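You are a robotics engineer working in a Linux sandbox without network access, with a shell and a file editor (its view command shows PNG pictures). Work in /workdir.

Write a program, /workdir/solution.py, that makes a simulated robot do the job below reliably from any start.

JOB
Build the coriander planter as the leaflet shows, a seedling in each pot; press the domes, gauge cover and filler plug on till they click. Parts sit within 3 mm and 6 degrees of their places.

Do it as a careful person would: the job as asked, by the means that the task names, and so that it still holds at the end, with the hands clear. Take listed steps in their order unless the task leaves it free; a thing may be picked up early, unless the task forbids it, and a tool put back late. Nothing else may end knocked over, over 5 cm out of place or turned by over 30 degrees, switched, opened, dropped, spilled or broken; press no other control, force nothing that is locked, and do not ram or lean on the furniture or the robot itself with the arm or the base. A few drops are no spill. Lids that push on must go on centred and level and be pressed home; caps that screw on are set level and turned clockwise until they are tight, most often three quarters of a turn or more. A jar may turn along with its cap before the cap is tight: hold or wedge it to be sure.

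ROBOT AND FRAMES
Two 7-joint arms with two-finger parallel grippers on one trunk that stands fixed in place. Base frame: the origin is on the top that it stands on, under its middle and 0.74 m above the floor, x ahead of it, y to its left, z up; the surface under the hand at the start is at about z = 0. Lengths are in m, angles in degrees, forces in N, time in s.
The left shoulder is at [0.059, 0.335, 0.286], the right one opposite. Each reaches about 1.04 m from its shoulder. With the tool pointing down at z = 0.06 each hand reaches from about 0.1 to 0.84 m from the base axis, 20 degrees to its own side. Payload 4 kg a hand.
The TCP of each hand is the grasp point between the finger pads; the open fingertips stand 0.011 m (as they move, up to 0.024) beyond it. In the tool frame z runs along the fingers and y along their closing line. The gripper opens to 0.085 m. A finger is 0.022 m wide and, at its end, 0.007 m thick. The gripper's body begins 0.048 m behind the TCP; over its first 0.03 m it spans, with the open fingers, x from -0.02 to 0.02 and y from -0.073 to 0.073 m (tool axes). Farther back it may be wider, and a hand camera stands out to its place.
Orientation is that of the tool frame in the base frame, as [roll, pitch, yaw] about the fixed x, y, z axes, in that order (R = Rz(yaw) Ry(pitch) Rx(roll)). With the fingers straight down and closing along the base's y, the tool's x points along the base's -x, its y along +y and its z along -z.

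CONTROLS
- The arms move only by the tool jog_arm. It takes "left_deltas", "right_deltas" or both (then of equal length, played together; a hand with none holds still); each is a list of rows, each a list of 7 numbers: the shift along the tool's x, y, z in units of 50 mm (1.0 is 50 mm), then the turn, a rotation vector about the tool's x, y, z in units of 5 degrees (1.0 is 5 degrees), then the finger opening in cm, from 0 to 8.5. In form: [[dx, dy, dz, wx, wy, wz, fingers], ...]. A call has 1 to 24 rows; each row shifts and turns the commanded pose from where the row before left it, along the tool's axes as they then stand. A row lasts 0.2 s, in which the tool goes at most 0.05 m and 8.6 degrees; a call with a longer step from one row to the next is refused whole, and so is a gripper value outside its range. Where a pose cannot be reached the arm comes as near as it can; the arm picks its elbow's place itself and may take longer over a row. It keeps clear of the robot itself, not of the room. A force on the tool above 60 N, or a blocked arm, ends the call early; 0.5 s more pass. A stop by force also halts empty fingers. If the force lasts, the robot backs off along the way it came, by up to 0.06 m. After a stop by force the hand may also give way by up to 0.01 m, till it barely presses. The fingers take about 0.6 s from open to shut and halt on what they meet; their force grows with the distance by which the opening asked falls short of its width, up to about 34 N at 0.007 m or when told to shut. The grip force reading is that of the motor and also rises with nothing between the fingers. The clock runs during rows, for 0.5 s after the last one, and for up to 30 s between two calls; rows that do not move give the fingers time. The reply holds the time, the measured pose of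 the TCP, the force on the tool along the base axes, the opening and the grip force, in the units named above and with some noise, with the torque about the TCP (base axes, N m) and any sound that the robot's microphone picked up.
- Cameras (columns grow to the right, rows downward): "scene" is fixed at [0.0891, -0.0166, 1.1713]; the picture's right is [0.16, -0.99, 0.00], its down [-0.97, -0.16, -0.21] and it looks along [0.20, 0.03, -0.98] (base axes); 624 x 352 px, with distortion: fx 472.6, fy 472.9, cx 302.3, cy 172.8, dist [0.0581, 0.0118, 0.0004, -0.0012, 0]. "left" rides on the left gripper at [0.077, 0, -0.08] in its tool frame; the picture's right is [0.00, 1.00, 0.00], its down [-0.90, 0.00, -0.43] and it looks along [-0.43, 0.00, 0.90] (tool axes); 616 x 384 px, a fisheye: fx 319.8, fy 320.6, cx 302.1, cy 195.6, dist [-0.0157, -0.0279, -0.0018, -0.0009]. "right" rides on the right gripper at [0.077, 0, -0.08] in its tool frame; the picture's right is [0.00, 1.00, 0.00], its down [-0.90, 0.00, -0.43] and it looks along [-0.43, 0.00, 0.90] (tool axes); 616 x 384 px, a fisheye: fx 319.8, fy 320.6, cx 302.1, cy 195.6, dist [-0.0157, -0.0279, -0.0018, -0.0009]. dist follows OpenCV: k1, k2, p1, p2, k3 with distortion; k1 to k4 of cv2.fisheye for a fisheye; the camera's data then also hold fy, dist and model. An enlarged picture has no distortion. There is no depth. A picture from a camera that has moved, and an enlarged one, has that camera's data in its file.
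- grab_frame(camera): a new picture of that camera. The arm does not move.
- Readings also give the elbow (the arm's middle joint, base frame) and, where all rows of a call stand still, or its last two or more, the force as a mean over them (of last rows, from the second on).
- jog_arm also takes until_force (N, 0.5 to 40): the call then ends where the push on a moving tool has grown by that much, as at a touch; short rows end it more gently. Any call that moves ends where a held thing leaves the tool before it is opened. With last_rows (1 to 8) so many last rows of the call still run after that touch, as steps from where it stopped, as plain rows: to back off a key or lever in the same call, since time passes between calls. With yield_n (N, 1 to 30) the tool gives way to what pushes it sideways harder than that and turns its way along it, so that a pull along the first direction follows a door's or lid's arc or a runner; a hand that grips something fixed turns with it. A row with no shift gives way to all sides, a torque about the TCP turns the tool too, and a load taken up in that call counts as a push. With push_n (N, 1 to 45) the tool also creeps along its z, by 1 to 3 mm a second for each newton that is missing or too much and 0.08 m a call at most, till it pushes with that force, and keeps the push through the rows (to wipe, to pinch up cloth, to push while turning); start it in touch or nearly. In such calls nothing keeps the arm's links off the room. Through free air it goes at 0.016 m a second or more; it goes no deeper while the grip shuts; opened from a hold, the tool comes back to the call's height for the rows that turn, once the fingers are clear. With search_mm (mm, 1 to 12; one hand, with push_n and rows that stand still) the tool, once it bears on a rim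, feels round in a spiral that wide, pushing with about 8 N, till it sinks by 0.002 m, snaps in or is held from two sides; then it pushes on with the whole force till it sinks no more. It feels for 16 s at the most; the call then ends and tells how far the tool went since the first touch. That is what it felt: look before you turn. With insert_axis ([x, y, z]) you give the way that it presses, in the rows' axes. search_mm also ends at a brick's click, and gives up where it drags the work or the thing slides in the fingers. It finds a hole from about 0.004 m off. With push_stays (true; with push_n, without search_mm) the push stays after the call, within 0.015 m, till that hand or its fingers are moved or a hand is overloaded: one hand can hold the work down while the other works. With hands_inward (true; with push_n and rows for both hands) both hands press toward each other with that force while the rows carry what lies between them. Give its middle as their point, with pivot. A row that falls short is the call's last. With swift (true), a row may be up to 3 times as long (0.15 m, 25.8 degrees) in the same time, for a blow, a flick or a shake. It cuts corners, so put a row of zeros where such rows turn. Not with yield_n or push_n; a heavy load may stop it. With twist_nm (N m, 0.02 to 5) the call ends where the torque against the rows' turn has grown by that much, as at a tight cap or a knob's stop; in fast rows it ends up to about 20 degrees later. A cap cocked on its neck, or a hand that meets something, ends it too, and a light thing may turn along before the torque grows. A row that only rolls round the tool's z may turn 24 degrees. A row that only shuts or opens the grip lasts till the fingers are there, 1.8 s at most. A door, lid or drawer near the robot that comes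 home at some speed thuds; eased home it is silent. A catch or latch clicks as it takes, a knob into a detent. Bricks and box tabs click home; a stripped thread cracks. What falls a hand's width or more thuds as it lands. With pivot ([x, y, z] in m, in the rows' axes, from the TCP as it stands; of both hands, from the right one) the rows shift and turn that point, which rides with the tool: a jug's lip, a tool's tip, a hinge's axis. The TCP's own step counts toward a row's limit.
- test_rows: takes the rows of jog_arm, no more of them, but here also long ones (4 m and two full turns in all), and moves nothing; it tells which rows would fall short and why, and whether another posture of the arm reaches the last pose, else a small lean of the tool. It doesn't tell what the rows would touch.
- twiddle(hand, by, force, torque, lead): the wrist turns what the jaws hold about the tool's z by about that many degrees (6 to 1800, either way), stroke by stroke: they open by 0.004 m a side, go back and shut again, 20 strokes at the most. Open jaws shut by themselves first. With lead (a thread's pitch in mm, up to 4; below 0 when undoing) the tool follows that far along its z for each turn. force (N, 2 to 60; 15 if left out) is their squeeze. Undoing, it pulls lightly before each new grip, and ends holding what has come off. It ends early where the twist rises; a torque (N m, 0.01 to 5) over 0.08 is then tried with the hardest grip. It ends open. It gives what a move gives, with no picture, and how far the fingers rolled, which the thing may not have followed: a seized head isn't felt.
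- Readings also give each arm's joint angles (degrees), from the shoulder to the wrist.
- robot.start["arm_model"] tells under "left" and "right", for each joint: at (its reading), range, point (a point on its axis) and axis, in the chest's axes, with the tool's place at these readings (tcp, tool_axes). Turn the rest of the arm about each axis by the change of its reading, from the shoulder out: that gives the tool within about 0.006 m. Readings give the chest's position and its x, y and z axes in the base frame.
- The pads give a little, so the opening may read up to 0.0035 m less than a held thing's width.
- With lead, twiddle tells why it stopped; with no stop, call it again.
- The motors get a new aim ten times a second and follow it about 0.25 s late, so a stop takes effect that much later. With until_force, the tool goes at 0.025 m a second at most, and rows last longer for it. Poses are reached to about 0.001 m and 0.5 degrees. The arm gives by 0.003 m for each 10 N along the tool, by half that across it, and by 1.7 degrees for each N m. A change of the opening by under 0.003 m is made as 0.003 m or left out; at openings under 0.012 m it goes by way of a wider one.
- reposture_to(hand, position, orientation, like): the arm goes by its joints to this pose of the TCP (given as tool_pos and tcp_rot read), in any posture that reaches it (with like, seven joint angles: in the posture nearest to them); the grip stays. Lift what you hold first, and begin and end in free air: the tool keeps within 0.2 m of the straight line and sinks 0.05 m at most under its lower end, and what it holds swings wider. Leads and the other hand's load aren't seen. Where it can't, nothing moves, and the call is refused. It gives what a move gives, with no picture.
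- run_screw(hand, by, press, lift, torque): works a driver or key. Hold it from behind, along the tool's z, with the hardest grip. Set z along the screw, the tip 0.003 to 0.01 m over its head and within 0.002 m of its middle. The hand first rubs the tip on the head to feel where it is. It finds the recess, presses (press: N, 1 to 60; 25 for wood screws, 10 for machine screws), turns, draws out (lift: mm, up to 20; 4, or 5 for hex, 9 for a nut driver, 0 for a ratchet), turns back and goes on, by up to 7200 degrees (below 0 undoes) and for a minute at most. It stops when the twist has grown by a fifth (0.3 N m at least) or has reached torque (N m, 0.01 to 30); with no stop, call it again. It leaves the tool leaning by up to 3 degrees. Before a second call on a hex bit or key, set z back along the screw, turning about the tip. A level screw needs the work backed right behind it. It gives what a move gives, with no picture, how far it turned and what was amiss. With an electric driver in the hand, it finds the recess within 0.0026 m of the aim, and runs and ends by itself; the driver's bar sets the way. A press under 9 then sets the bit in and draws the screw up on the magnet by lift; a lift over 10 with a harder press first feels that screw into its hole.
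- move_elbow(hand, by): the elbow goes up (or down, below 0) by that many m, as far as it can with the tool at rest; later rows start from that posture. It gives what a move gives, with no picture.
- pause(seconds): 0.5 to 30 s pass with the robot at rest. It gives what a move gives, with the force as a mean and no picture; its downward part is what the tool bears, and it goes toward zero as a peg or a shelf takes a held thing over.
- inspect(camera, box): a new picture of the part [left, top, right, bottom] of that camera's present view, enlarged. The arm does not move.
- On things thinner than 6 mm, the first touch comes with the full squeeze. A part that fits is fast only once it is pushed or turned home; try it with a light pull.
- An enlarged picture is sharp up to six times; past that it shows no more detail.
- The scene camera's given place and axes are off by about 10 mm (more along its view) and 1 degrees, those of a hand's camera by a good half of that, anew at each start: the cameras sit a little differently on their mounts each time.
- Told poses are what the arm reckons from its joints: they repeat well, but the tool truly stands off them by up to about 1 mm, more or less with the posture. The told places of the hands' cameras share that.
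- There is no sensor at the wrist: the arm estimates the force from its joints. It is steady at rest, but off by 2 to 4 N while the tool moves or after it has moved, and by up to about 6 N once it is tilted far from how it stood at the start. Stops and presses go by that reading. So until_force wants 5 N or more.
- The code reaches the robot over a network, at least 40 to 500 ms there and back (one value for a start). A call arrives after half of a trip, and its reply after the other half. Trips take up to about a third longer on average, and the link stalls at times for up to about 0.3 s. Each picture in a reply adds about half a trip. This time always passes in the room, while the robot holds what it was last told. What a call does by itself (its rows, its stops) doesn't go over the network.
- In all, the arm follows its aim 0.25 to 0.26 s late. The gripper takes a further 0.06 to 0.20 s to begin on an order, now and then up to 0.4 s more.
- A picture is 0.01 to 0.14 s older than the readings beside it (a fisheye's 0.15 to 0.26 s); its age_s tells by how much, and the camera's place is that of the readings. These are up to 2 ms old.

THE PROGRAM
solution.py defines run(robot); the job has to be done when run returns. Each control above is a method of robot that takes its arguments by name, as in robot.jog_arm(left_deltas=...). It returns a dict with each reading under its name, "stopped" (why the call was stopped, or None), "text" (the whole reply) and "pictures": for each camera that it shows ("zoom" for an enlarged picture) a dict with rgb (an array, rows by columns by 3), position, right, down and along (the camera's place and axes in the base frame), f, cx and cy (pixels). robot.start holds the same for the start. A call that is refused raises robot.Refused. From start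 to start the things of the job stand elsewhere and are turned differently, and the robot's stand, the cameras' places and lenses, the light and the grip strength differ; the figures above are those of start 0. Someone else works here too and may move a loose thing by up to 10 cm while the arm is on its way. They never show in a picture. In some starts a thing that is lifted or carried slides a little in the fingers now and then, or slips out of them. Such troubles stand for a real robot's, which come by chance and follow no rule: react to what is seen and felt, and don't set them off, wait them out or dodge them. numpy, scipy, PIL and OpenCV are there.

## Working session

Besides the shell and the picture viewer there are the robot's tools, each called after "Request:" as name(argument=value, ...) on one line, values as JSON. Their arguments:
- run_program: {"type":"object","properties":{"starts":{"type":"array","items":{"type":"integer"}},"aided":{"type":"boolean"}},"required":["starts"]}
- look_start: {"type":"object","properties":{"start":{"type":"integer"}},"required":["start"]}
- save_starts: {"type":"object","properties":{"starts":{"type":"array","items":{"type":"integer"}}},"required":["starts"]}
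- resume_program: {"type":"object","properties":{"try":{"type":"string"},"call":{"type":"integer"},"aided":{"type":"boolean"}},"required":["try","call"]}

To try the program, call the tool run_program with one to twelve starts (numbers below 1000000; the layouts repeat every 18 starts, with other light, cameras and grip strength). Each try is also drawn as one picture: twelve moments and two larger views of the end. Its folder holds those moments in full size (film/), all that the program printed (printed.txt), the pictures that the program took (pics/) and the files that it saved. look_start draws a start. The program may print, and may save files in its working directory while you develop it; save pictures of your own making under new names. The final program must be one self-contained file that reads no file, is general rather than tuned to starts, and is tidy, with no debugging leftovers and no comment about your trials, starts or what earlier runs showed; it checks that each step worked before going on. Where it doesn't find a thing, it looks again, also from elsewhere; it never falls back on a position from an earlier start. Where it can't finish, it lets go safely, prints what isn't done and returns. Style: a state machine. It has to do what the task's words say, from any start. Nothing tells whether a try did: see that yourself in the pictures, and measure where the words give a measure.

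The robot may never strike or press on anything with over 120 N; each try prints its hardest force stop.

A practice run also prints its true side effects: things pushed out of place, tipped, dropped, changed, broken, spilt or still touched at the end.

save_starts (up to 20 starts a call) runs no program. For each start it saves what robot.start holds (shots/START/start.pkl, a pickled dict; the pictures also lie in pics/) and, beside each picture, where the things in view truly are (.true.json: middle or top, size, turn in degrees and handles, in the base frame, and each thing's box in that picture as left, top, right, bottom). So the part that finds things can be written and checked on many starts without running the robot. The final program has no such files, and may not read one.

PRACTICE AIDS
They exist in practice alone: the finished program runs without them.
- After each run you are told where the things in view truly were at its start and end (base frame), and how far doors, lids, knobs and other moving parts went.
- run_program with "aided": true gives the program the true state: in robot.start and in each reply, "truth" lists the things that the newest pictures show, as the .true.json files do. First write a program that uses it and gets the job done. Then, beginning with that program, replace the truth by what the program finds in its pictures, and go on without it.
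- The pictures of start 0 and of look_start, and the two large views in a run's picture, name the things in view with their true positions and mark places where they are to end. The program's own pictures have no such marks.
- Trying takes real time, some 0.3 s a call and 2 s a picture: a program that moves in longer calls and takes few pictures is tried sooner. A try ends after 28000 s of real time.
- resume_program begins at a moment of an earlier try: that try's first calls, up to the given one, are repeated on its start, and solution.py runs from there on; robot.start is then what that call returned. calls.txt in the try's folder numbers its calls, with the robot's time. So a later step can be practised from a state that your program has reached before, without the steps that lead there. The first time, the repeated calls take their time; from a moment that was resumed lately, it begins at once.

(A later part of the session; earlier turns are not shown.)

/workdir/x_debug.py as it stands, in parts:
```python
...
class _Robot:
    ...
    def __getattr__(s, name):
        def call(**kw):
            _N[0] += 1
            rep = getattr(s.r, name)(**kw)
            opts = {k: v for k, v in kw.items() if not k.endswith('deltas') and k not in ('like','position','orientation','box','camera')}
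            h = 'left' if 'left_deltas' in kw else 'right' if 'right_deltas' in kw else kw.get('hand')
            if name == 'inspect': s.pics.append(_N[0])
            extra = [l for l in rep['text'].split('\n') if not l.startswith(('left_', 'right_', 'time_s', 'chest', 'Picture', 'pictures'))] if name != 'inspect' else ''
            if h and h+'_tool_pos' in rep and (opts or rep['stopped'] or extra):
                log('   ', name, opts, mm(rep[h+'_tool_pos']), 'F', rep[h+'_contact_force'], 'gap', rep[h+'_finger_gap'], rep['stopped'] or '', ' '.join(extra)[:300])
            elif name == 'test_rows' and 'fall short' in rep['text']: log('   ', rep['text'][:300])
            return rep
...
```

Request:
run_program(starts=[18,21,25])

```text
start 18: the program ran to its end; ended at 206 s after 106 calls; force stops 0; side effects: planter wick2 is still touched; picture: runs/011_start18/film.png
truly, at the start (base frame, m): planter deck middle [0.439, 0.048, 0.028], turned 98.0 degrees; clay wick middle [0.226, -0.239, 0.03], turned 12.0 degrees; plant pot middle [0.194, 0.265, 0.038], turned -1.0 degrees; coriander seedling middle [0.378, 0.454, 0.047], turned -69.0 degrees; clay wick middle [0.329, -0.269, 0.03], turned 135.0 degrees; plant pot middle [0.309, 0.496, 0.023], turned 143.0 degrees; coriander seedling middle [0.322, 0.309, 0.059], turned -42.0 degrees; clay wick middle [0.371, -0.239, 0.03], turned -15.0 degrees; plant pot middle [0.478, 0.295, 0.038], turned -30.0 degrees; coriander seedling middle [0.21, 0.356, 0.059], turned -150.0 degrees; clay wick middle [0.425, -0.226, 0.03], turned 179.0 degrees; plant pot middle [0.471, 0.493, 0.023], turned -179.0 degrees; coriander seedling middle [0.386, 0.341, 0.059], turned 99.0 degrees;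 gauge float middle [0.27, -0.37, 0.067], turned -90.0 degrees; plant dome middle [0.212, -0.425, 0.033], turned 35.0 degrees; plant dome middle [0.197, -0.299, 0.038], turned -167.0 degrees
truly, at the end (base frame, m): planter deck middle [0.439, 0.048, 0.028], turned 98.0 degrees; clay wick middle [0.226, -0.239, 0.03], turned 12.0 degrees; plant pot middle [0.194, 0.265, 0.038], turned -1.0 degrees; coriander seedling middle [0.378, 0.454, 0.047], turned -69.0 degrees; clay wick middle [0.329, -0.269, 0.03], turned 135.0 degrees; plant pot middle [0.309, 0.496, 0.023], turned 143.0 degrees; coriander seedling middle [0.322, 0.309, 0.059], turned -42.0 degrees; clay wick middle [0.529, -0.412, 0.45], turned -78.0 degrees; plant pot middle [0.478, 0.295, 0.038], turned -30.0 degrees; coriander seedling middle [0.21, 0.356, 0.059], turned -150.0 degrees; clay wick middle [0.425, -0.226, 0.03], turned 179.0 degrees; plant pot middle [0.471, 0.493, 0.023], turned -179.0 degrees; coriander seedling middle [0.386, 0.341, 0.059], turned 99.0 degrees; gauge float middle [0.27, -0.37, 0.067], turned -90.0 degrees; plant dome middle [0.212, -0.425, 0.033], turned 35.0 degrees; plant dome middle [0.197, -0.299, 0.038], turned -167.0 degrees
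carry: the right arm finds no clear way
reset: the right arm stopped on its way (it fell short)
reset: the right arm stopped on its way (it fell short)
reset: the right arm stopped on its way (it fell short)
reset: the right arm stopped on its way (it fell short)
reset: the right arm stopped on its way (it fell short)
reset: the right arm stopped on its way (it fell short)
reset: the right arm stopped on its way (it fell short)
reset: the right arm stopped on its way (it fell short)
reset: the right arm stopped on its way (it fell short)
reset: the right arm stopped on its way (it fell short)
reset: the right arm stopped on its way (it fell short)
reset: the right arm stopped on its way (it fell short)
reset: the right arm stopped on its way (it fell short)
reset: the right arm stopped on its way (it fell short)
reset: the right arm stopped on its way (it fell short)
reset: the right arm stopped on its way (it fell short)
reset: the right arm stopped on its way (it fell short)
reset: the right arm stopped on its way (it fell short)
reset: the right arm stopped on its way (it fell short)
reset: the right arm stopped on its way (it fell short)
reset: the right arm stopped on its way (it fell short)
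reset: the right arm stopped on its way (it fell short)
reset: the right arm stopped on its way (it fell short)
reset: the right arm stopped on its way (it fell short)
reset: the right arm stopped on its way (it fell short)
reset: the right arm stopped on its way (it fell short)
reset: the right arm stopped on its way (it fell short)
reset: the right arm stopped on its way (it fell short)
reset: the right arm stopped on its way (it fell short)
Not fitted: wick, wick, wick, wick, deck, float, filler plug, gauge cover, pot, pot, pot, pot, seedling, seedling, seedling, seedling, dome, dome, dome, dome

start 21: the program ran to its end; ended at 599 s after 282 calls; force stops 0; side effects: none; picture: runs/011_start21/film.png
truly, at the start (base frame, m): planter deck middle [0.455, 0.015, 0.028], turned -90.0 degrees; clay wick middle [0.385, -0.181, 0.03], turned 104.0 degrees; plant pot middle [0.312, 0.488, 0.023], turned 23.0 degrees; coriander seedling middle [0.175, 0.18, 0.047], turned -77.0 degrees; clay wick middle [0.173, -0.361, 0.018], turned 36.0 degrees; plant pot middle [0.278, 0.298, 0.038], turned 47.0 degrees; coriander seedling middle [0.459, 0.371, 0.059], turned -90.0 degrees; clay wick middle [0.356, -0.421, 0.018], turned -128.0 degrees; plant pot middle [0.391, 0.303, 0.038], turned -108.0 degrees; coriander seedling middle [0.129, 0.26, 0.018], turned -92.0 degrees; clay wick middle [0.377, -0.115, 0.03], turned 45.0 degrees; plant pot middle [0.484, 0.275, 0.038], turned -90.0 degrees; coriander seedling middle [0.592, 0.398, 0.018], turned -92.0 degrees; gauge float middle [0.27, -0.37, 0.067], turned -90.0 degrees; plant dome middle [0.447, -0.341, 0.038], turned 106.0 degrees; plant dome middle [0.174, -0.025, 0.035], turned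 76.0 degrees
truly, at the end (base frame, m): planter deck middle [0.455, 0.015, 0.028], turned -90.0 degrees; clay wick middle [0.496, -0.457, 0.018], turned -23.0 degrees; plant pot middle [0.312, 0.488, 0.023], turned 23.0 degrees; coriander seedling middle [0.175, 0.18, 0.047], turned -77.0 degrees; clay wick middle [0.173, -0.361, 0.018], turned 36.0 degrees; plant pot middle [0.278, 0.298, 0.038], turned 47.0 degrees; coriander seedling middle [0.459, 0.371, 0.059], turned -90.0 degrees; clay wick middle [0.289, 0.141, 0.036], turned -98.0 degrees; plant pot middle [0.391, 0.303, 0.038], turned -108.0 degrees; coriander seedling middle [0.129, 0.26, 0.018], turned -92.0 degrees; clay wick middle [0.377, -0.115, 0.03], turned 45.0 degrees; plant pot middle [0.484, 0.275, 0.038], turned -90.0 degrees; coriander seedling middle [0.592, 0.398, 0.018], turned -92.0 degrees; gauge float middle [0.27, -0.37, 0.067], turned -90.0 degrees; plant dome middle [0.447, -0.341, 0.038], turned 106.0 degrees; plant dome middle [0.174, -0.025, 0.035], turned 76.0 degrees
carry: the right arm finds no clear way
carry: the right arm finds no clear way
carry: the right arm finds no clear way
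carry: the right arm finds no clear way
carry: the right arm finds no clear way
carry: the right arm finds no clear way
carry: the right arm finds no clear way
carry: the right arm finds no clear way
carry: the right arm finds no clear way
carry: the right arm finds no clear way
carry: the right arm finds no clear way
carry: the right arm finds no clear way
carry: the right arm finds no clear way
carry: the right arm finds no clear way
Not fitted: wick, wick, wick, deck, float, filler plug, gauge cover, pot, pot, pot, pot, seedling, seedling, seedling, seedling, dome, dome, dome, dome

start 25: the program ran to its end; ended at 435 s after 218 calls; force stops 0; side effects: none; picture: runs/011_start25/film.png
truly, at the start (base frame, m): planter deck middle [0.424, -0.056, 0.028], turned 87.0 degrees; clay wick middle [0.261, -0.323, 0.03], turned 64.0 degrees; plant pot middle [0.226, 0.23, 0.038], turned -150.0 degrees; coriander seedling middle [0.354, 0.321, 0.059], turned 3.0 degrees; clay wick middle [0.509, -0.402, 0.03], turned 17.0 degrees; plant pot middle [0.293, 0.153, 0.038], turned -2.0 degrees; coriander seedling middle [0.46, 0.324, 0.059], turned -172.0 degrees; clay wick middle [0.303, -0.52, 0.018], turned 56.0 degrees; plant pot middle [0.289, 0.33, 0.038], turned 3.0 degrees; coriander seedling middle [0.405, 0.166, 0.059], turned -87.0 degrees; clay wick middle [0.499, -0.26, 0.03], turned 39.0 degrees; plant pot middle [0.418, 0.24, 0.038], turned -10.0 degrees; coriander seedling middle [0.515, 0.24, 0.059], turned 89.0 degrees; gauge float middle [0.27, -0.47, 0.067], turned -90.0 degrees; plant dome middle [0.145, -0.409, 0.026], turned 130.0 degrees; plant dome middle [0.318, -0.335, 0.051], turned -90.0 degrees
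truly, at the end (base frame, m): planter deck middle [0.424, -0.057, 0.028], turned 87.0 degrees; clay wick middle [0.292, -0.186, 0.036], turned 169.0 degrees; plant pot middle [0.226, 0.23, 0.038], turned -150.0 degrees; coriander seedling middle [0.354, 0.321, 0.059], turned 3.0 degrees; clay wick middle [0.29, -0.024, 0.036], turned 107.0 degrees; plant pot middle [0.293, 0.153, 0.038], turned -2.0 degrees; coriander seedling middle [0.46, 0.324, 0.059], turned -172.0 degrees; clay wick middle [0.289, 0.042, 0.036], turned 116.0 degrees; plant pot middle [0.289, 0.33, 0.038], turned 3.0 degrees; coriander seedling middle [0.405, 0.166, 0.059], turned -87.0 degrees; clay wick middle [0.291, -0.091, 0.036], turned 99.0 degrees; plant pot middle [0.418, 0.24, 0.038], turned -10.0 degrees; coriander seedling middle [0.515, 0.24, 0.059], turned 89.0 degrees; gauge float middle [0.27, -0.47, 0.067], turned -90.0 degrees; plant dome middle [0.145, -0.409, 0.026], turned 130.0 degrees; plant dome middle [0.318, -0.335, 0.051], turned -90.0 degrees
grasp: the fingers missed the deck
grasp: the fingers missed the deck
grasp: the fingers missed the deck
grasp: the fingers missed the deck
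grasp: the fingers missed the deck
grasp: the fingers missed the deck
grasp: the fingers missed the deck
grasp: the right arm finds no clear way
choose: no deck can be taken
Not fitted: deck, float, filler plug, gauge cover, pot, pot, pot, pot, seedling, seedling, seedling, seedling, dome, dome, dome, dome
```

```bash
cd /workdir && cat runs/011_start25/log.txt | cut -c1-330 | head -150
```

```text
[   0.0 c0 cpu0] SURVEY left 
[   0.0 c1 cpu0]     jog_arm {} [522.8, -411.8, 480.3] F [0.1, -1.4, -1.8] gap 0.0851  right joints allow a turn about the tool's z of: [290.0, -90.0]
[   2.9 c2 cpu0]     jog_arm {} [372.2, 233.6, 335.3] F [1.1, 0.5, -0.3] gap 0.0851  left joints allow a turn about the tool's z of: [60.0, -290.0]
[   5.9 c4 cpu0]     jog_arm {} [382.8, -3.6, 335.1] F [2.1, 2.0, -0.4] gap 0.0851  left joints allow a turn about the tool's z of: [140.0, -290.0]
[   8.7 c6 cpu0]     jog_arm {} [380.3, -39.6, 200.4] F [1.8, 0.9, -0.9] gap 0.0851  left joints allow a turn about the tool's z of: [150.0, -300.0]
[  10.9 c8 cpu0]     jog_arm {} [360.3, -40.4, 279.9] F [1.9, 1.0, -1.0] gap 0.0851  left joints allow a turn about the tool's z of: [240.0, -210.0]
[  14.6 c10 cpu0]     jog_arm {} [379.6, -39.2, 219.5] F [0.4, -0.5, -0.3] gap 0.0851  left joints allow a turn about the tool's z of: [310.0, -140.0]
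[  18.2 c12 cpu7]     jog_arm {} [612.5, 287.6, 336.4] F [2.7, 0.2, -1.2] gap 0.0851  left joints allow a turn about the tool's z of: [260.0, -160.0]
[  27.8 c14 cpu7]     jog_arm {} [381.3, 307.9, 334.9] F [0.2, 1.0, 0.5] gap 0.0851  left joints allow a turn about the tool's z of: [270.0, -80.0]
[  30.5 c16 cpu7]     jog_arm {} [318.8, 48.2, 335.0] F [2.7, 0.2, -1.3] gap 0.0851  left joints allow a turn about the tool's z of: [260.0, -90.0]
[  33.3 c18 cpu7]     jog_arm {} [580.6, 48.4, 333.5] F [2.5, 1.2, -1.5] gap 0.0851  left joints allow a turn about the tool's z of: [250.0, -170.0]
[  36.0 c20 cpu7]     jog_arm {} [484.3, 528.0, 480.3] F [1.8, 0.4, -1.8] gap 0.0851  left joints allow a turn about the tool's z of: [230.0, -130.0]
[  39.9 c21 cpu7]     jog_arm {} [370.9, -232.7, 335.5] F [0.3, -0.5, -1.6] gap 0.0851  right joints allow a turn about the tool's z of: [290.0, -160.0]
[  42.4 c23 cpu7]     jog_arm {} [372.7, -2.6, 334.5] F [0.3, -1.9, -1.4] gap 0.0851  right joints allow a turn about the tool's z of: [260.0, -170.0]
[  45.0 c25 cpu7]     jog_arm {} [379.8, -40.6, 200.7] F [0.8, 0.4, -1.5] gap 0.0851  right joints allow a turn about the tool's z of: [160.0, -320.0]
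[  50.6 c27 cpu7]     jog_arm {} [359.9, -39.6, 279.5] F [0.9, -1.3, -1.9] gap 0.0851  right joints allow a turn about the tool's z of: [170.0, -240.0]
[  54.3 c29 cpu7]     jog_arm {} [379.7, -39.7, 219.4] F [1.7, -0.2, -2.0] gap 0.0851  right joints allow a turn about the tool's z of: [260.0, -160.0]
[  57.9 c31 cpu8]     jog_arm {} [604.0, -502.0, 334.1] F [1.2, -1.3, -1.2] gap 0.0851  right joints allow a turn about the tool's z of: [240.0, -160.0]
[  63.0 c33 cpu9]     jog_arm {} [371.9, -509.3, 334.6] F [1.9, -1.1, -2.4] gap 0.0851  right joints allow a turn about the tool's z of: [290.0, -100.0]
[  65.9 c35 cpu9]     jog_arm {} [331.8, -250.5, 335.4] F [1.2, -1.8, -2.1] gap 0.0851  right joints allow a turn about the tool's z of: [300.0, -100.0]
[  68.8 c37 cpu10]     jog_arm {} [569.9, -314.4, 320.1] F [1.8, -1.1, -2.7] gap 0.0851  right joints allow a turn about the tool's z of: [280.0, -150.0]
[  72.6 c38 cpu27] board@[515, -83, 6] ax[0.0, 0.0, 1.0] b0.00
  tank@[291, -85, 45] ax[0.0, 0.0, 1.0] b0.49
  deck@[422, -109, 28] ax[-0.0, -0.0, 1.0] b0.60
  dome@[397, -304, 38] ax[0.98, 0.19, -0.02] b0.88
  dome@[144, -408, 26] ax[0.79, 0.61, -0.05] b0.83
  dome@[308, -200, 43] ax[1.0, -0.03, -0.03] b0.54
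  dome@[318, -333, 38] ax[0.0, 0.0, -1.0] b0.47
  filler plug@[402, -469, 24] ax[0.0, -0.0, 1.0] b0.78
  float@[270, -468, 55] ax[-0.0, 0.0, 1.0] b0.47
  gauge cover@[326, -454, 26] ax[-0.98, 0.2, 0.04] b0.75
  pot@[418, 240, 38] ax[-0.0, 0.0, 1.0] b0.87
  pot@[220, 226, 26] ax[-0.0, -0.0, 1.0] b0.76
  pot@[284, 330, 26] ax[0.0, -0.0, 1.0] b0.64
  seedling@[459, 324, 41] ax[-0.0, 0.0, 1.0] b0.93
  seedling@[515, 240, 41] ax[0.0, 0.0, 1.0] b0.89
  seedling@[405, 165, 41] ax[0.0, 0.0, 1.0] b0.87
  wick@[303, -519, 18] ax[0.0, 0.0, 1.0] b0.93
  wick@[499, -259, 30] ax[0.0, 0.0, 1.0] b0.92
  wick@[509, -400, 30] ax[0.0, 0.0, 1.0] b0.89
  wick@[263, -320, 18] ax[-0.0, -0.0, 1.0] b0.68 [([0.2, -1.3, 8.2], [0.35, -0.06, -0.72]), ([3.4, -4.3, 4.8], [0.55, 0.55, 0.31])]
[  72.6 c38 cpu27] CHOOSE right 
[  72.6 c38 cpu31] APPROACH right wick@[303, -519, 18] ax[0.0, 0.0, 1.0] b0.93
[  72.6 c39 cpu31]     jog_arm {} [272.5, -536.2, 213.4] F [0.4, 0.2, -0.5] gap 0.0851  right joints allow a turn about the tool's z of: [290.0, -180.0]
[  97.7 c40 cpu33] GRASP right wick@[303, -518, 18] ax[-0.0, 0.0, 1.0] b0.64
[  97.7 c41 cpu34]     jog_arm {} [303.4, -518.5, 115.9] F [1.6, -0.7, -1.2] gap 0.0851  right joints allow a turn about the tool's z of: [360.0, -150.0]
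[ 102.8 c43 cpu34]     jog_arm {} [304.4, -519.2, 100.6] F [1.1, -0.2, -2.6] gap 0.0284  right joints allow a turn about the tool's z of: [360.0, -150.0]
[ 105.4 c45 cpu34]     jog_arm {'until_force': 9} [304.1, -519.1, 45.1] F [0.9, -1.2, -2.3] gap 0.0284  right joints allow a turn about the tool's z of: [350.0, -140.0]
[ 108.9 c46 cpu34]     jog_arm {} [303.9, -519.0, 45.0] F [1.7, -0.9, -2.8] gap 0.0117  right joints allow a turn about the tool's z of: [350.0, -140.0]
[ 110.3 c47 cpu34]     jog_arm {} [304.1, -518.7, 95.7] F [1.2, 0.3, -1.9] gap 0.0117  right joints allow a turn about the tool's z of: [360.0, -150.0]
[ 112.2 c47 cpu34]     held wick@[304, -519, 18] ax[0.0, 0.0, 1.0] b0.64 gap 11.7 w 12.0 open 28.0 cost 0.2 tilt 0 slant 0 foot [-0.0, 0.0, 45.5] ax [ 0.  0. -1.]
[ 112.2 c47 cpu34] CARRY right 
[ 112.2 c48 cpu34]     jog_arm {} [290.1, 41.1, 102.9] F [1.7, -1.1, -1.8] gap 0.0117  right joints allow a turn about the tool's z of: [300.0, -170.0]
[ 117.4 c49 cpu34]     seat [289.1, 42.4, 15.2] yaw -89.97
[ 117.4 c50 cpu34]     in hand foot [-1.5, 0.8, 45.3] ax [ 0.013 -0.005 -1.   ] b0.93
[ 117.4 c51 cpu34]     jog_arm {} [287.9, 42.2, 85.8] F [1.3, -0.4, -1.3] gap 0.0117  right joints allow a turn about the tool's z of: [300.0, -170.0]
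[ 119.7 c51 cpu34] INSERT right 
[ 119.7 c52 cpu34]     seat [289.1, 42.5, 15.1] yaw -89.94
[ 119.7 c52 cpu34]     in hand foot [-1.4, 1.0, 45.5] ax [ 0.015 -0.005 -1.   ] b0.93
[ 119.7 c53 cpu35]     jog_arm {} [288.4, 43.5, 76.5] F [1.5, -1.0, -1.5] gap 0.0117  right joints allow a turn about the tool's z of: [300.0, -170.0]
[ 121.5 c54 cpu35]     jog_arm {'until_force': 6} [289.1, 42.2, 63.0] F [2.0, -1.5, -1.2] gap 0.0117 stopped in row 12 (right hand): the force on the tool changed by as much as was asked; the commanded pose now lies on the row's line, as far along as the tool got right joints allow a turn about the tool's z of: [300.0, -170.0] s
[ 124.8 c54 cpu35]     let go [290.0, 42.1, 17.5] rel seat [0.4, 0.9, 2.4]
[ 124.8 c55 cpu35]     jog_arm {} [288.8, 42.3, 63.0] F [1.2, -1.1, -1.9] gap 0.0229  right joints allow a turn about the tool's z of: [300.0, -170.0]
[ 126.2 c56 cpu35]     jog_arm {} [289.7, 42.2, 133.1] F [1.0, -1.0, -1.2] gap 0.0229  right joints allow a turn about the tool's z of: [300.0, -170.0]
[ 128.2 c56 cpu35] VERIFY right 
[ 128.2 c57 cpu35]     check [1.0, 0.5, 0.2] tilt 0.6 b0.58
[ 128.2 c57 cpu35] CHOOSE right 
[ 128.2 c57 cpu37] APPROACH right wick@[509, -400, 30] ax[0.0, 0.0, 1.0] b0.89
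[ 128.2 c58 cpu37]     jog_arm {} [475.7, -394.5, 215.2] F [1.6, -0.5, -2.6] gap 0.0851  right joints allow a turn about the tool's z of: [180.0, -240.0]
[ 136.3 c59 cpu39] GRASP right wick@[508, -400, 30] ax[0.0, 0.0, 1.0] b0.81
[ 136.3 c60 cpu39]     jog_arm {} [508.1, -400.3, 127.2] F [0.5, 0.1, -0.1] gap 0.0851  right joints allow a turn about the tool's z of: [250.0, -220.0]
[ 140.3 c62 cpu39]     jog_arm {} [507.9, -401.8, 112.9] F [0.6, -0.4, -1.2] gap 0.0279  right joints allow a turn about the tool's z of: [250.0, -210.0]
[ 142.8 c64 cpu39]     jog_arm {'until_force': 9} [508.1, -401.3, 57.7] F [0.4, 0.1, -1.4] gap 0.0279  right joints allow a turn about the tool's z of: [250.0, -220.0]
[ 146.3 c65 cpu39]     jog_arm {} [508.0, -401.2, 57.4] F [0.6, 0.4, -1.5] gap 0.0117  right joints allow a turn about the tool's z of: [250.0, -220.0]
[ 147.7 c66 cpu39]     jog_arm {} [508.0, -401.1, 107.6] F [0.6, -1.2, -2.0] gap 0.0117  right joints allow a turn about the tool's z of: [250.0, -210.0]
[ 149.7 c66 cpu39]     held wick@[508, -401, 30] ax[0.0, -0.0, 1.0] b0.81 gap 11.7 w 12.0 open 28.0 cost 0.0 tilt 0 slant 0 foot [-0.0, 0.0, 45.5] ax [ 0.  0. -1.]
[ 149.7 c66 cpu39] CARRY right 
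[ 149.7 c67 cpu40]     jog_arm {} [289.1, -23.1, 103.8] F [2.7, 1.3, -0.4] gap 0.0117  right joints allow a turn about the tool's z of: [290.0, -200.0]
[ 154.4 c68 cpu40]     seat [290.2, -23.8, 16.8] yaw -89.89
[ 154.4 c69 cpu40]     in hand foot [0.7, 1.2, 46.1] ax [ 0.007 -0.008 -1.   ] b0.93
[ 154.4 c70 cpu40]     jog_arm {} [289.3, -25.3, 87.2] F [0.6, -1.2, -1.9] gap 0.0117  right joints allow a turn about the tool's z of: [290.0, -200.0]
[ 156.7 c70 cpu40] INSERT right 
[ 156.7 c71 cpu40]     seat [290.5, -23.3, 17.6] yaw -89.83
[ 156.7 c71 cpu40]     in hand foot [0.7, 1.1, 46.1] ax [ 0.001 -0.006 -1.   ] b0.93
[ 156.7 c72 cpu40]     jog_arm {} [290.5, -24.2, 79.9] F [0.9, -0.6, -2.5] gap 0.0117  right joints allow a turn about the tool's z of: [280.0, -200.0]
[ 158.6 c73 cpu40]     jog_arm {'until_force': 6} [290.2, -24.9, 63.1] F [1.1, -3.9, 0.7] gap 0.0117 stopped in row 13 (right hand): the force on the tool changed by as much as was asked; the commanded pose now lies on the row's line, as far along as the tool got right joints allow a turn about the tool's z of: [280.0, -200.0] s
[ 162.2 c73 cpu40]     let go [290.7, -24.3, 17.0] rel seat [1.0, 0.3, -0.6]
[ 162.2 c74 cpu40]     jog_arm {} [289.8, -24.0, 63.0] F [1.2, -0.7, -1.0] gap 0.0229  right joints allow a turn about the tool's z of: [280.0, -200.0]
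[ 163.6 c75 cpu40]     jog_arm {} [290.6, -23.8, 133.1] F [0.4, 0.0, -1.1] gap 0.0229  right joints allow a turn about the tool's z of: [290.0, -200.0]
[ 165.6 c75 cpu40] VERIFY right 
[ 165.6 c76 cpu40]     check [-0.1, -0.1, -0.2] tilt 0.0 b0.58
[ 165.6 c76 cpu40] CHOOSE right 
[ 165.6 c76 cpu42] APPROACH right wick@[499, -259, 30] ax[0.0, 0.0, 1.0] b0.92
[ 165.6 c77 cpu42]     jog_arm {} [464.2, -264.1, 216.6] F [0.5, -0.5, -2.1] gap 0.0851  right joints allow a turn about the tool's z of: [180.0, -240.0]
[ 171.8 c78 cpu43] GRASP right wick@[499, -259, 30] ax[-0.0, -0.0, 1.0] b0.62
[ 171.8 c79 cpu44]     jog_arm {} [499.7, -259.4, 126.4] F [1.8, -0.1, -1.6] gap 0.0851  right joints allow a turn about the tool's z of: [230.0, -240.0]
[ 175.7 c81 cpu44]     jog_arm {} [499.7, -259.5, 112.7] F [1.1, -1.0, -2.0] gap 0.0275  right joints allow a turn about the tool's z of: [230.0, -240.0]
[ 178.2 c83 cpu44]     jog_arm {'until_force': 9} [499.0, -259.3, 58.0] F [2.1, -1.6, -0.1] gap 0.0275  right joints allow a turn about the tool's z of: [230.0, -240.0]
[ 181.7 c84 cpu44]     jog_arm {} [500.3, -259.5, 58.3] F [2.5, -0.6, 0.4] gap 0.0117  right joints allow a turn about the tool's z of: [230.0, -240.0]
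[ 183.3 c85 cpu44]     jog_arm {} [499.3, -259.2, 108.1] F [1.1, -2.0, -2.2] gap 0.0117  right joints allow a turn about the tool's z of: [230.0, -240.0]
[ 185.2 c85 cpu44]     held wick@[499, -259, 30] ax[0.0, 0.0, 1.0] b0.62 gap 11.7 w 12.0 open 28.0 cost 0.0 tilt 0 slant 0 foot [0.0, 0.0, 45.5] ax [ 0. -0. -1.]
[ 185.2 c85 cpu44] CARRY right 
[ 185.2 c86 cpu44]     jog_arm {} [290.0, -90.5, 105.8] F [0.8, -0.1, -2.3] gap 0.0117  right joints allow a turn about the tool's z of: [270.0, -230.0]
[ 189.3 c87 cpu44]     seat [291.3, -90.5, 17.5] yaw -89.89
[ 189.3 c88 cpu44]     in hand foot [-1.0, 0.5, 45.5] ax [ 0.013 -0.002 -1.   ] b0.89
[ 189.3 c89 cpu44]     jog_arm {} [290.9, -89.9, 87.9] F [0.9, -1.5, -1.5] gap 0.0117  right joints allow a turn about the tool's z of: [270.0, -230.0]
[ 191.6 c89 cpu44] INSERT right 
[ 191.6 c90 cpu44]     seat [291.1, -90.3, 17.1] yaw -89.88
[ 191.6 c90 cpu44]     in hand foot [-1.1, 0.3, 45.7] ax [ 0.022 -0.    -1.   ] b0.93
[ 191.6 c91 cpu44]     jog_arm {} [291.2, -90.1, 78.9] F [0.7, -0.2, -2.0] gap 0.0117  right joints allow a turn about the tool's z of: [270.0, -230.0]
[ 193.7 c92 cpu44]     jog_arm {'until_force': 6} [290.9, -90.1, 64.0] F [1.1, -0.2, -1.7] gap 0.0117 stopped in row 13 (right hand): the force on the tool changed by as much as was asked; the commanded pose now lies on the row's line, as far along as the tool got right joints allow a turn about the tool's z of: [270.0, -230.0] 
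[ 197.1 c92 cpu44]     let go [291.0, -90.3, 18.3] rel seat [0.0, -0.2, 1.2]
[ 197.1 c93 cpu44]     jog_arm {} [291.9, -90.3, 63.8] F [1.8, 0.1, -2.6] gap 0.0229  right joints allow a turn about the tool's z of: [270.0, -230.0]
[ 198.4 c94 cpu44]     jog_arm {} [291.0, -91.0, 133.9] F [0.8, -1.8, -2.6] gap 0.0229  right joints allow a turn about the tool's z of: [280.0, -240.0]
[ 200.4 c94 cpu44] VERIFY right 
[ 200.4 c95 cpu44]     check [-0.4, 0.0, 0.3] tilt 0.2 b0.66
[ 200.4 c95 cpu44] CHOOSE right 
[ 200.4 c96 cpu45]     jog_arm {} [523.0, -411.5, 480.4] F [2.2, 0.1, -0.8] gap 0.0229  right joints allow a turn about the tool's z of: [170.0, -210.0]
[ 205.2 c96 cpu45] APPROACH left wick@[263, -320, 18] ax[-0.0, -0.0, 1.0] b0.68
[ 205.2 c97 cpu45]     jog_arm {} [238.5, -292.4, 213.7] F [1.0, -0.9, 0.7] gap 0.0851  left joints allow a turn about the tool's z of: [240.0, -170.0]
[ 210.4 c98 cpu47] GRASP left wick@[260, -322, 18] ax[-0.0, -0.0, 1.0] b0.93
[ 210.4 c99 cpu48]     jog_arm {} [261.2, -321.8, 115.6] F [0.9, 1.1, -0.5] gap 0.0851  left joints allow a turn about the tool's z of: [230.0, -140.0]
[ 215.4 c101 cpu48]     jog_arm {} [259.8, -322.1, 99.7] F [2.4, 2.2, -0.4] gap 0.0279  left joints allow a turn about the tool's z of: [230.0, -140.0]
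[ 218.0 c103 cpu48]     jog_arm {'until_force': 9} [259.6, -322.4, 45.6] F [1.4, -0.1, -0.1] gap 0.0279  left joints allow a turn about the tool's z of: [230.0, -140.0]
[ 221.3 c104 cpu48]     jog_arm {} [259.5, -322.4, 45.5] F [1.3, 0.0, 0.0] gap 0.0121  left joints allow a turn about the tool's z of: [230.0, -140.0]
[ 222.9 c105 cpu48]     jog_arm {} [259.6, -321.9, 96.1] F [1.9, 1.9, -0.9] gap 0.0121  left joints allow a turn about the tool's z of: [230.0, -140.0]
[ 224.9 c105 cpu48]     held wick@[260, -322, 18] ax[0.0, 0.0, 1.0] b0.93 gap 12.1 w 12.0 open 28.0 cost 0.9 tilt 0 slant 0 foot [0.0, -0.0, 45.5] ax [-0. -0. -1.]
[ 224.9 c105 cpu48] CARRY left 
[ 224.9 c106 cpu49]     jog_arm {} [291.3, -156.8, 105.0] F [1.5, 1.2, 0.3] gap 0.0121  left joints allow a turn about the tool's z of: [360.0, -70.0]
[ 230.4 c107 cpu49]     seat [290.1, -156.0, 17.9] yaw -89.80
[ 230.4 c108 cpu49]     in hand foot [-1.2, -0.0, 45.1] ax [ 0.005  0.    -1.   ] b0.21
[ 230.4 c109 cpu49]     jog_arm {} [290.0, -154.5, 88.3] F [1.1, 0.4, -0.1] gap 0.0121  left joints allow a turn about the tool's z of: [360.0, -70.0]
[ 232.7 c109 cpu49] INSERT left 
[ 232.7 c110 cpu49]     seat [290.2, -155.9, 17.9] yaw -89.78
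[ 232.7 c110 cpu49]     in hand foot [-3.5, 0.1, 45.8] ax [ 0.079  0.    -0.997] b0.15
[ 232.7 c111 cpu49]     jog_arm {} [291.1, -156.3, 79.8] F [-0.4, 0.2, 0.1] gap 0.0121  left joints allow a turn about the tool's z of: [360.0, -60.0]
[ 234.6 c112 cpu49]     jog_arm {'until_force': 6} [289.6, -156.4, 63.1] F [0.6, 2.4, 3.0] gap 0.0121  left joints allow a turn about the tool's z of: [360.0, -60.0]
[ 237.9 c112 cpu49]     let go [289.7, -156.2, 17.2] rel seat [0.3, -0.5, -0.7]
[ 237.9 c113 cpu49]     jog_arm {} [289.6, -156.2, 61.9] F [2.0, 0.5, 1.1] gap 0.0235  left joints allow a turn about the tool's z of: [360.0, -60.0]
[ 239.3 c114 cpu49]     jog_arm {} [288.4, -161.8, 131.4] F [1.3, 1.4, -0.4] gap 0.0235  left joints allow a turn about the tool's z of: [360.0, -60.0]
[ 241.3 c114 cpu49] VERIFY left 
[ 241.3 c115 cpu49]     check [-0.5, 1.0, -0.1] tilt 0.5 b0.14
[ 241.3 c115 cpu49] CHOOSE left 
[ 241.3 c116 cpu49]     jog_arm {} [486.6, 529.4, 479.7] F [1.2, 1.2, -0.4] gap 0.0235  left joints allow a turn about the tool's z of: [290.0, -70.0]
[ 246.5 c116 cpu49] APPROACH right deck@[422, -109, 28] ax[-0.0, -0.0, 1.0] b0.60
[ 246.5 c117 cpu49]     jog_arm {} [388.0, -113.3, 284.0] F [1.7, 0.3, -1.3] gap 0.0851  right joints allow a turn about the tool's z of: [220.0, -210.0]
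[ 249.8 c118 cpu49] GRASP right deck@[421, -110, 28] ax[-0.0, -0.0, 1.0] b0.60
[ 249.8 c119 cpu49]     jog_arm {} [466.8, -112.6, 121.0] F [-0.3, -0.6, -0.9] gap 0.0851  right joints allow a turn about the tool's z of: [290.0, -110.0]
[ 253.9 c121 cpu49]     jog_arm {} [466.6, -111.0, 105.7] F [1.5, 1.5, -2.0] gap 0.026  right joints allow a turn about the tool's z of: [290.0, -110.0]
[ 256.1 c123 cpu49]     jog_arm {'until_force': 9} [466.4, -113.3, 50.4] F [2.4, -2.2, -1.3] gap 0.026  right joints allow a turn about the tool's z of: [290.0, -110.0]
```

```bash
cd /workdir && sed -i "s/'chest', 'Picture', 'pictures'))\]/'chest', 'Picture', 'pictures', 'left joints', 'right joints'))]/" x_debug.py && grep -v "jog_arm {} " runs/011_start18/log.txt | cut -c1-260 | sed 's/right joints allow[^]]*]//' | head -60; echo; grep "until_force': 6" runs/011_start25/log.txt | head -1;  ls runs/011_start18 | head -30; ls runs/011_start25/pics | head -40
```

```text
[   0.0 c0 cpu0] SURVEY left 
[  72.0 c38 cpu26] board@[515, 17, 6] ax[0.0, -0.0, 1.0] b0.00
  tank@[291, 15, 44] ax[0.0, 0.0, 1.0] b0.46
  deck@[439, 48, 28] ax[-0.0, -0.0, 1.0] b0.92
  dome@[521, -402, 37] ax[-0.94, 0.35, 0.0] b0.91
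  dome@[484, -234, 50] ax[0.0, -0.0, 1.0] b0.87
  dome@[209, -424, 27] ax[0.67, -0.74, -0.02] b0.61
  dome@[307, 106, 42] ax[-1.0, 0.0, 0.0] b0.58
  filler plug@[245, -200, 12] ax[-0.0, 0.0, 1.0] b0.68
  float@[266, -368, 55] ax[-0.0, -0.0, 1.0] b0.70
  gauge cover@[375, -487, 14] ax[-0.85, -0.52, 0.02] b0.61
  pot@[471, 494, 23] ax[-0.02, 0.97, 0.23] b0.90
  pot@[477, 295, 38] ax[-0.0, 0.0, 1.0] b0.89
  pot@[308, 496, 22] ax[0.03, 0.97, 0.23] b0.87
  pot@[189, 268, 26] ax[-0.0, 0.0, 1.0] b0.52
  seedling@[385, 341, 40] ax[-0.0, -0.0, 1.0] b0.93
  seedling@[377, 455, 28] ax[0.0, 0.0, 1.0] b0.90
  seedling@[208, 356, 29] ax[0.0, -0.0, 1.0] b0.63
  seedling@[321, 311, 29] ax[0.0, -0.0, 1.0] b0.52
  wick@[425, -226, 30] ax[-0.0, -0.0, 1.0] b0.97
  wick@[371, -238, 30] ax[-0.0, -0.0, 1.0] b0.96
  wick@[222, -242, 18] ax[0.0, -0.0, 1.0] b0.93
  wick@[329, -269, 18] ax[0.0, 0.0, 1.0] b0.73 [([-0.9, 6.5, 9.2], [-0.03, -0.02, 0.2]), ([3.6, 3.4, -4.6], [-0.06, 0.32, -0.12])]
[  72.0 c38 cpu26] CHOOSE right 
[  72.0 c38 cpu29] APPROACH right wick@[371, -238, 30] ax[-0.0, -0.0, 1.0] b0.96
[  95.7 c40 cpu31] GRASP right wick@[371, -239, 30] ax[-0.0, -0.0, 1.0] b0.72
[ 103.8 c45 cpu32]     jog_arm {'until_force': 9} [370.8, -238.8, 57.2] F [-0.5, -0.8, 3.2] gap 0.0283  
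[ 110.5 c47 cpu32]     held wick@[371, -238, 30] ax[-0.0, 0.0, 1.0] b0.72 gap 11.9 w 12.0 open 28.0 cost 0.0 tilt 0 slant 0 foot [0.0, 0.0, 45.5] ax [ 0. -0. -1.]
[ 110.5 c47 cpu32] CARRY right 
[ 110.5 c47 cpu32] SETBACK carry the right arm finds no clear way
[ 110.5 c47 cpu32] RECOVER right 
[ 112.2 c48 cpu32] RESET right 
[ 115.5 c49 cpu32] SETBACK reset the right arm stopped on its way (it fell short)
[ 115.5 c49 cpu32] RECOVER right 
[ 117.2 c50 cpu32] RESET right 
[ 118.7 c51 cpu32] SETBACK reset the right arm stopped on its way (it fell short)
[ 118.7 c51 cpu32] RECOVER right 
[ 120.2 c52 cpu32] RESET right 
[ 121.7 c53 cpu32] SETBACK reset the right arm stopped on its way (it fell short)
[ 121.7 c53 cpu32] RECOVER right 
[ 123.3 c54 cpu32] RESET right 
[ 124.8 c55 cpu32] SETBACK reset the right arm stopped on its way (it fell short)
[ 124.8 c55 cpu32] RECOVER right 
[ 126.5 c56 cpu32] RESET right 
[ 128.0 c57 cpu33] SETBACK reset the right arm stopped on its way (it fell short)
[ 128.0 c57 cpu33] RECOVER right 
[ 129.7 c58 cpu33] RESET right 
[ 131.3 c59 cpu33] SETBACK reset the right arm stopped on its way (it fell short)
[ 131.3 c59 cpu33] RECOVER right 
[ 133.0 c60 cpu33] RESET right 
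[ 134.5 c61 cpu33] SETBACK reset the right arm stopped on its way (it fell short)
[ 134.5 c61 cpu33] RECOVER right 
[ 136.1 c62 cpu33] RESET right 
[ 137.6 c63 cpu33] SETBACK reset the right arm stopped on its way (it fell short)
[ 137.6 c63 cpu33] RECOVER right 
[ 139.1 c64 cpu33] RESET right 
[ 140.7 c65 cpu33] SETBACK reset the right arm stopped on its way (it fell short)
[ 140.7 c65 cpu33] RECOVER right 
[ 142.2 c66 cpu33] RESET right 
[ 143.7 c67 cpu33] SETBACK reset the right arm stopped on its way (it fell short)

[ 121.5 c54 cpu35]     jog_arm {'until_force': 6} [289.1, 42.2, 63.0] F [2.0, -1.5, -1.2] gap 0.0117 stopped in row 12 (right hand): the force on the tool changed by as much as was asked; the commanded pose now lies on the row's line, as far along as the tool got right joints allow a turn about the tool's z of: [300.0, -170.0] stopped in row 12 (right hand): the force on the tool changed by as much as was asked; the commanded pose now lies on the row's line, as far along as the tool got
calls.txt
film
film.png
log.txt
o040_look.jpg
pics
printed.txt
scene038.pkl
solution.py
000_left.json
000_left.png
000_right.json
000_right.png
000_scene.json
000_scene.png
004_zoom.json
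004_zoom.png
006_zoom.json
006_zoom.png
009_zoom.json
009_zoom.png
011_zoom.json
011_zoom.png
014_zoom.json
014_zoom.png
017_zoom.json
017_zoom.png
019_zoom.json
019_zoom.png
022_zoom.json
022_zoom.png
024_zoom.json
024_zoom.png
028_zoom.json
028_zoom.png
031_zoom.json
031_zoom.png
034_zoom.json
034_zoom.png
036_zoom.json
036_zoom.png
039_zoom.json
039_zoom.png
042_zoom.json
042_zoom.png
044_zoom.json
044_zoom.png
047_zoom.json
047_zoom.png
```

```bash
cd /workdir && grep -v "jog_arm {} " runs/011_start21/log.txt | cut -c1-220 | sed 's/right joints allow[^]]*]//' | head -110
```

```text
[   0.0 c0 cpu0] SURVEY left 
[  79.2 c38 cpu25] board@[515, 14, 6] ax[0.0, 0.0, 1.0] b0.00
  tank@[291, 16, 44] ax[0.0, -0.0, 1.0] b0.55
  deck@[455, 16, 28] ax[-0.0, -0.0, 1.0] b0.93
  dome@[448, -341, 38] ax[0.96, 0.28, -0.02] b0.91
  dome@[339, -258, 37] ax[-0.56, 0.83, -0.01] b0.88
  dome@[510, -233, 37] ax[-1.0, 0.06, -0.02] b0.88
  dome@[309, 90, 42] ax[-1.0, -0.0, 0.0] b0.56
  filler plug@[246, -325, 12] ax[0.0, 0.0, 1.0] b0.66
  float@[269, -368, 55] ax[-0.0, -0.0, 1.0] b0.72
  pot@[392, 304, 38] ax[-0.0, 0.0, 1.0] b0.91
  pot@[313, 490, 22] ax[-0.39, 0.89, 0.25] b0.89
  pot@[485, 276, 38] ax[-0.0, -0.0, 1.0] b0.86
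  pot@[277, 302, 26] ax[-0.0, 0.0, 1.0] b0.60
  seedling@[460, 372, 40] ax[0.0, 0.0, 1.0] b0.94
  seedling@[176, 180, 28] ax[-0.0, 0.0, 1.0] b0.93
  seedling@[148, 258, 15] ax[-0.99, 0.12, 0.03] b0.93
  seedling@[575, 400, 20] ax[1.0, -0.06, -0.05] b0.57
  wick@[386, -180, 30] ax[-0.0, 0.0, 1.0] b0.91
  wick@[353, -421, 18] ax[-0.0, -0.0, 1.0] b0.78
  wick@[378, -115, 30] ax[0.0, -0.0, 1.0] b0.70
  wick@[244, -361, 18] ax[0.0, 0.0, 1.0] b0.48 [([-5.7, 2.4, 0.6], [-0.32, -0.03, 0.12]), ([-0.9, 5.9, -11.6], [-0.66, -0.13, -0.11])]
[  79.2 c38 cpu25] CHOOSE right 
[  79.2 c38 cpu29] APPROACH right wick@[353, -421, 18] ax[-0.0, -0.0, 1.0] b0.78
[ 104.2 c40 cpu31] GRASP right wick@[358, -419, 18] ax[0.0, -0.0, 1.0] b0.79
[ 112.7 c45 cpu32]     jog_arm {'until_force': 9} [356.7, -420.3, 44.6] F [-0.4, -3.8, 0.0] gap 0.0275  
[ 120.3 c47 cpu32]     held wick@[357, -420, 18] ax[-0.0, 0.0, 1.0] b0.79 gap 12.0 w 12.0 open 28.0 cost 0.0 tilt 0 slant 0 foot [0.0, 0.0, 45.5] ax [ 0. -0. -1.]
[ 120.3 c47 cpu32] CARRY right 
[ 125.3 c49 cpu32]     seat [289.2, 141.6, 15.2] yaw -89.83
[ 125.3 c50 cpu32]     in hand foot [-1.2, 0.6, 45.5] ax [ 0.022 -0.002 -1.   ] b0.92
[ 128.3 c51 cpu32] INSERT right 
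[ 128.3 c52 cpu32]     seat [289.2, 141.6, 15.3] yaw -89.91
[ 128.3 c52 cpu32]     in hand foot [-1.1, 0.6, 45.7] ax [ 0.031 -0.001 -1.   ] b0.92
[ 130.6 c54 cpu32]     jog_arm {'until_force': 6} [289.0, 140.8, 63.0] F [-1.1, -1.8, 1.0] gap 0.012 stopped in row 13 (right hand): the force on the tool changed by as much as was asked; the commanded pose now lies on t
[ 134.3 c54 cpu32]     let go [289.7, 141.2, 17.3] rel seat [0.5, 0.5, 2.0]
[ 137.9 c56 cpu32] VERIFY right 
[ 137.9 c57 cpu32]     check [0.2, 0.3, -0.3] tilt 0.2 b0.64
[ 137.9 c57 cpu32] CHOOSE right 
[ 137.9 c57 cpu35] APPROACH right wick@[386, -180, 30] ax[-0.0, 0.0, 1.0] b0.91
[ 146.4 c59 cpu36] GRASP right wick@[385, -180, 30] ax[-0.0, 0.0, 1.0] b0.77
[ 154.2 c64 cpu37]     jog_arm {'until_force': 9} [385.1, -180.6, 57.6] F [-2.3, -1.4, 1.5] gap 0.0285  
[ 162.1 c66 cpu37]     held wick@[385, -180, 30] ax[-0.0, -0.0, 1.0] b0.77 gap 12.0 w 12.0 open 28.0 cost 0.1 tilt 0 slant 0 foot [-0.0, 0.0, 45.5] ax [-0.  0. -1.]
[ 162.1 c66 cpu37] CARRY right 
[ 162.1 c66 cpu37] SETBACK carry the right arm finds no clear way
[ 162.1 c66 cpu37] RECOVER right 
[ 163.9 c67 cpu37] RESET right 
[ 168.0 c69 cpu38]     in hand foot [0.5, 0.2, 45.9] ax [ 0.013 -0.    -1.   ] b0.93
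[ 170.4 c71 cpu38]     jog_arm {'until_force': 5} [496.1, -458.0, 45.6] F [-0.9, -3.0, 2.1] gap 0.012 stopped in row 10 (right hand): the force on the tool changed by as much as was asked; the commanded pose now lies on 
[ 173.7 c71 cpu38]     let go [495.9, -456.9, -0.3] rel seat [532.8, 205.8, -15.1]
[ 177.4 c73 cpu38] CHOOSE right 
[ 177.4 c73 cpu40] APPROACH right wick@[496, -457, 18] ax[0.0, -0.0, 1.0] b1.00
[ 185.7 c75 cpu41] GRASP right wick@[498, -458, 18] ax[-0.0, 0.0, 1.0] b0.84
[ 192.5 c80 cpu42]     jog_arm {'until_force': 9} [497.5, -455.6, 45.7] F [-0.5, -1.1, 0.9] gap 0.028  
[ 200.4 c82 cpu42]     held wick@[497, -456, 18] ax[0.0, -0.0, 1.0] b0.84 gap 12.0 w 12.0 open 28.0 cost 0.0 tilt 0 slant 0 foot [0.0, 0.0, 45.5] ax [-0. -0. -1.]
[ 200.4 c82 cpu42] CARRY right 
[ 200.4 c82 cpu42] SETBACK carry the right arm finds no clear way
[ 200.4 c82 cpu42] RECOVER right 
[ 202.2 c83 cpu42] RESET right 
[ 203.9 c85 cpu42]     in hand foot [-1.6, 0.0, 45.5] ax [ 0.031  0.001 -1.   ] b0.92
[ 206.3 c87 cpu42]     jog_arm {'until_force': 5} [495.7, -456.6, 46.1] F [-2.2, -2.3, -0.6] gap 0.012 stopped in row 10 (right hand): the force on the tool changed by as much as was asked; the commanded pose now lies on
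[ 209.4 c87 cpu42]     let go [495.2, -457.0, 0.6] rel seat [532.9, 205.2, -14.2]
[ 213.3 c89 cpu42] CHOOSE right 
[ 213.3 c89 cpu45] APPROACH right wick@[496, -457, 18] ax[-0.0, 0.0, 1.0] b1.00
[ 218.3 c91 cpu46] GRASP right wick@[496, -457, 18] ax[0.0, -0.0, 1.0] b0.93
[ 224.6 c96 cpu46]     jog_arm {'until_force': 9} [496.5, -457.1, 45.3] F [-1.2, -1.3, 0.2] gap 0.0275  
[ 232.5 c98 cpu46]     held wick@[496, -457, 18] ax[0.0, 0.0, 1.0] b0.93 gap 12.0 w 12.0 open 28.0 cost 0.0 tilt 0 slant 0 foot [0.0, -0.0, 45.5] ax [ 0. -0. -1.]
[ 232.5 c98 cpu46] CARRY right 
[ 232.5 c98 cpu46] SETBACK carry the right arm finds no clear way
[ 232.5 c98 cpu46] RECOVER right 
[ 234.2 c99 cpu46] RESET right 
[ 235.8 c101 cpu47]     in hand foot [-1.2, -0.1, 45.7] ax [ 0.03  0.   -1.  ] b0.92
[ 238.3 c103 cpu47]     jog_arm {'until_force': 5} [495.7, -457.4, 46.0] F [-2.2, -1.9, 1.8] gap 0.012 stopped in row 11 (right hand): the force on the tool changed by as much as was asked; the commanded pose now lies on
[ 241.4 c103 cpu47]     let go [495.9, -457.4, 0.3] rel seat [533.3, 205.8, -14.5]
[ 245.3 c105 cpu47] CHOOSE right 
[ 245.3 c105 cpu49] APPROACH right wick@[496, -457, 18] ax[0.0, 0.0, 1.0] b1.00
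[ 250.1 c107 cpu50] GRASP right wick@[498, -458, 18] ax[-0.0, 0.0, 1.0] b0.84
[ 256.7 c112 cpu51]     jog_arm {'until_force': 9} [497.3, -457.0, 45.9] F [-0.7, -1.2, 0.8] gap 0.0285  
[ 264.3 c114 cpu51]     held wick@[497, -457, 18] ax[-0.0, -0.0, 1.0] b0.84 gap 12.0 w 12.0 open 28.0 cost 0.0 tilt 0 slant 0 foot [0.0, 0.0, 45.5] ax [ 0. -0. -1.]
[ 264.3 c114 cpu51] CARRY right 
[ 264.3 c114 cpu51] SETBACK carry the right arm finds no clear way
[ 264.3 c114 cpu51] RECOVER right 
[ 266.1 c115 cpu51] RESET right 
[ 267.7 c117 cpu51]     in hand foot [-0.5, -0.1, 45.9] ax [ 0.03  0.   -1.  ] b0.92
[ 270.3 c119 cpu51]     jog_arm {'until_force': 5} [495.7, -456.4, 46.6] F [-1.6, -1.6, -0.6] gap 0.012 stopped in row 9 (right hand): the force on the tool changed by as much as was asked; the commanded pose now lies on
[ 272.9 c119 cpu51]     let go [496.6, -456.4, 0.7] rel seat [532.4, 206.6, -14.1]
[ 276.8 c121 cpu51] CHOOSE right 
[ 276.8 c121 cpu54] APPROACH right wick@[496, -457, 18] ax[0.0, 0.0, 1.0] b1.00
[ 281.5 c123 cpu54] GRASP right wick@[498, -457, 18] ax[0.0, -0.0, 1.0] b0.84
[ 287.6 c128 cpu55]     jog_arm {'until_force': 9} [497.7, -457.2, 44.8] F [-0.6, -2.3, 0.9] gap 0.0288  
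[ 295.3 c130 cpu55]     held wick@[497, -457, 18] ax[-0.0, -0.0, 1.0] b0.84 gap 12.0 w 12.0 open 28.0 cost 0.0 tilt 0 slant 0 foot [0.0, -0.0, 45.5] ax [ 0. -0. -1.]
[ 295.3 c130 cpu55] CARRY right 
[ 295.3 c130 cpu55] SETBACK carry the right arm finds no clear way
[ 295.3 c130 cpu55] RECOVER right 
[ 297.2 c131 cpu55] RESET right 
[ 298.8 c133 cpu55]     in hand foot [-2.1, -0.0, 45.1] ax [ 0.02  0.   -1.  ] b0.92
[ 301.2 c135 cpu55]     jog_arm {'until_force': 5} [497.2, -457.4, 44.7] F [-1.6, -1.5, 1.5] gap 0.012 stopped in row 11 (right hand): the force on the tool changed by as much as was asked; the commanded pose now lies on
[ 304.4 c135 cpu55]     let go [496.1, -456.9, -0.5] rel seat [532.8, 206.1, -15.2]
[ 308.3 c137 cpu55] CHOOSE right 
[ 308.3 c137 cpu58] APPROACH right wick@[496, -457, 18] ax[0.0, -0.0, 1.0] b1.00
[ 313.1 c139 cpu59] GRASP right wick@[498, -458, 18] ax[-0.0, 0.0, 1.0] b0.86
[ 319.3 c144 cpu60]     jog_arm {'until_force': 9} [497.4, -456.9, 45.1] F [-1.3, -0.8, -0.4] gap 0.0285  
[ 326.9 c146 cpu60]     held wick@[498, -457, 18] ax[-0.0, -0.0, 1.0] b0.86 gap 12.0 w 12.0 open 28.0 cost 0.0 tilt 0 slant 0 foot [0.0, -0.0, 45.5] ax [-0.  0. -1.]
[ 326.9 c146 cpu60] CARRY right 
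[ 326.9 c146 cpu60] SETBACK carry the right arm finds no clear way
[ 326.9 c146 cpu60] RECOVER right 
[ 328.7 c147 cpu60] RESET right 
[ 330.5 c149 cpu60]     in hand foot [-1.8, -0.0, 45.4] ax [ 0.026  0.    -1.   ] b0.92
[ 333.0 c151 cpu60]     jog_arm {'until_force': 5} [497.0, -457.4, 45.8] F [0.1, -3.2, -0.4] gap 0.012 stopped in row 11 (right hand): the force on the tool changed by as much as was asked; the commanded pose now lies on
[ 336.4 c151 cpu60]     let go [496.5, -457.2, 0.4] rel seat [533.2, 206.5, -14.4]
[ 340.3 c153 cpu60] CHOOSE right 
```

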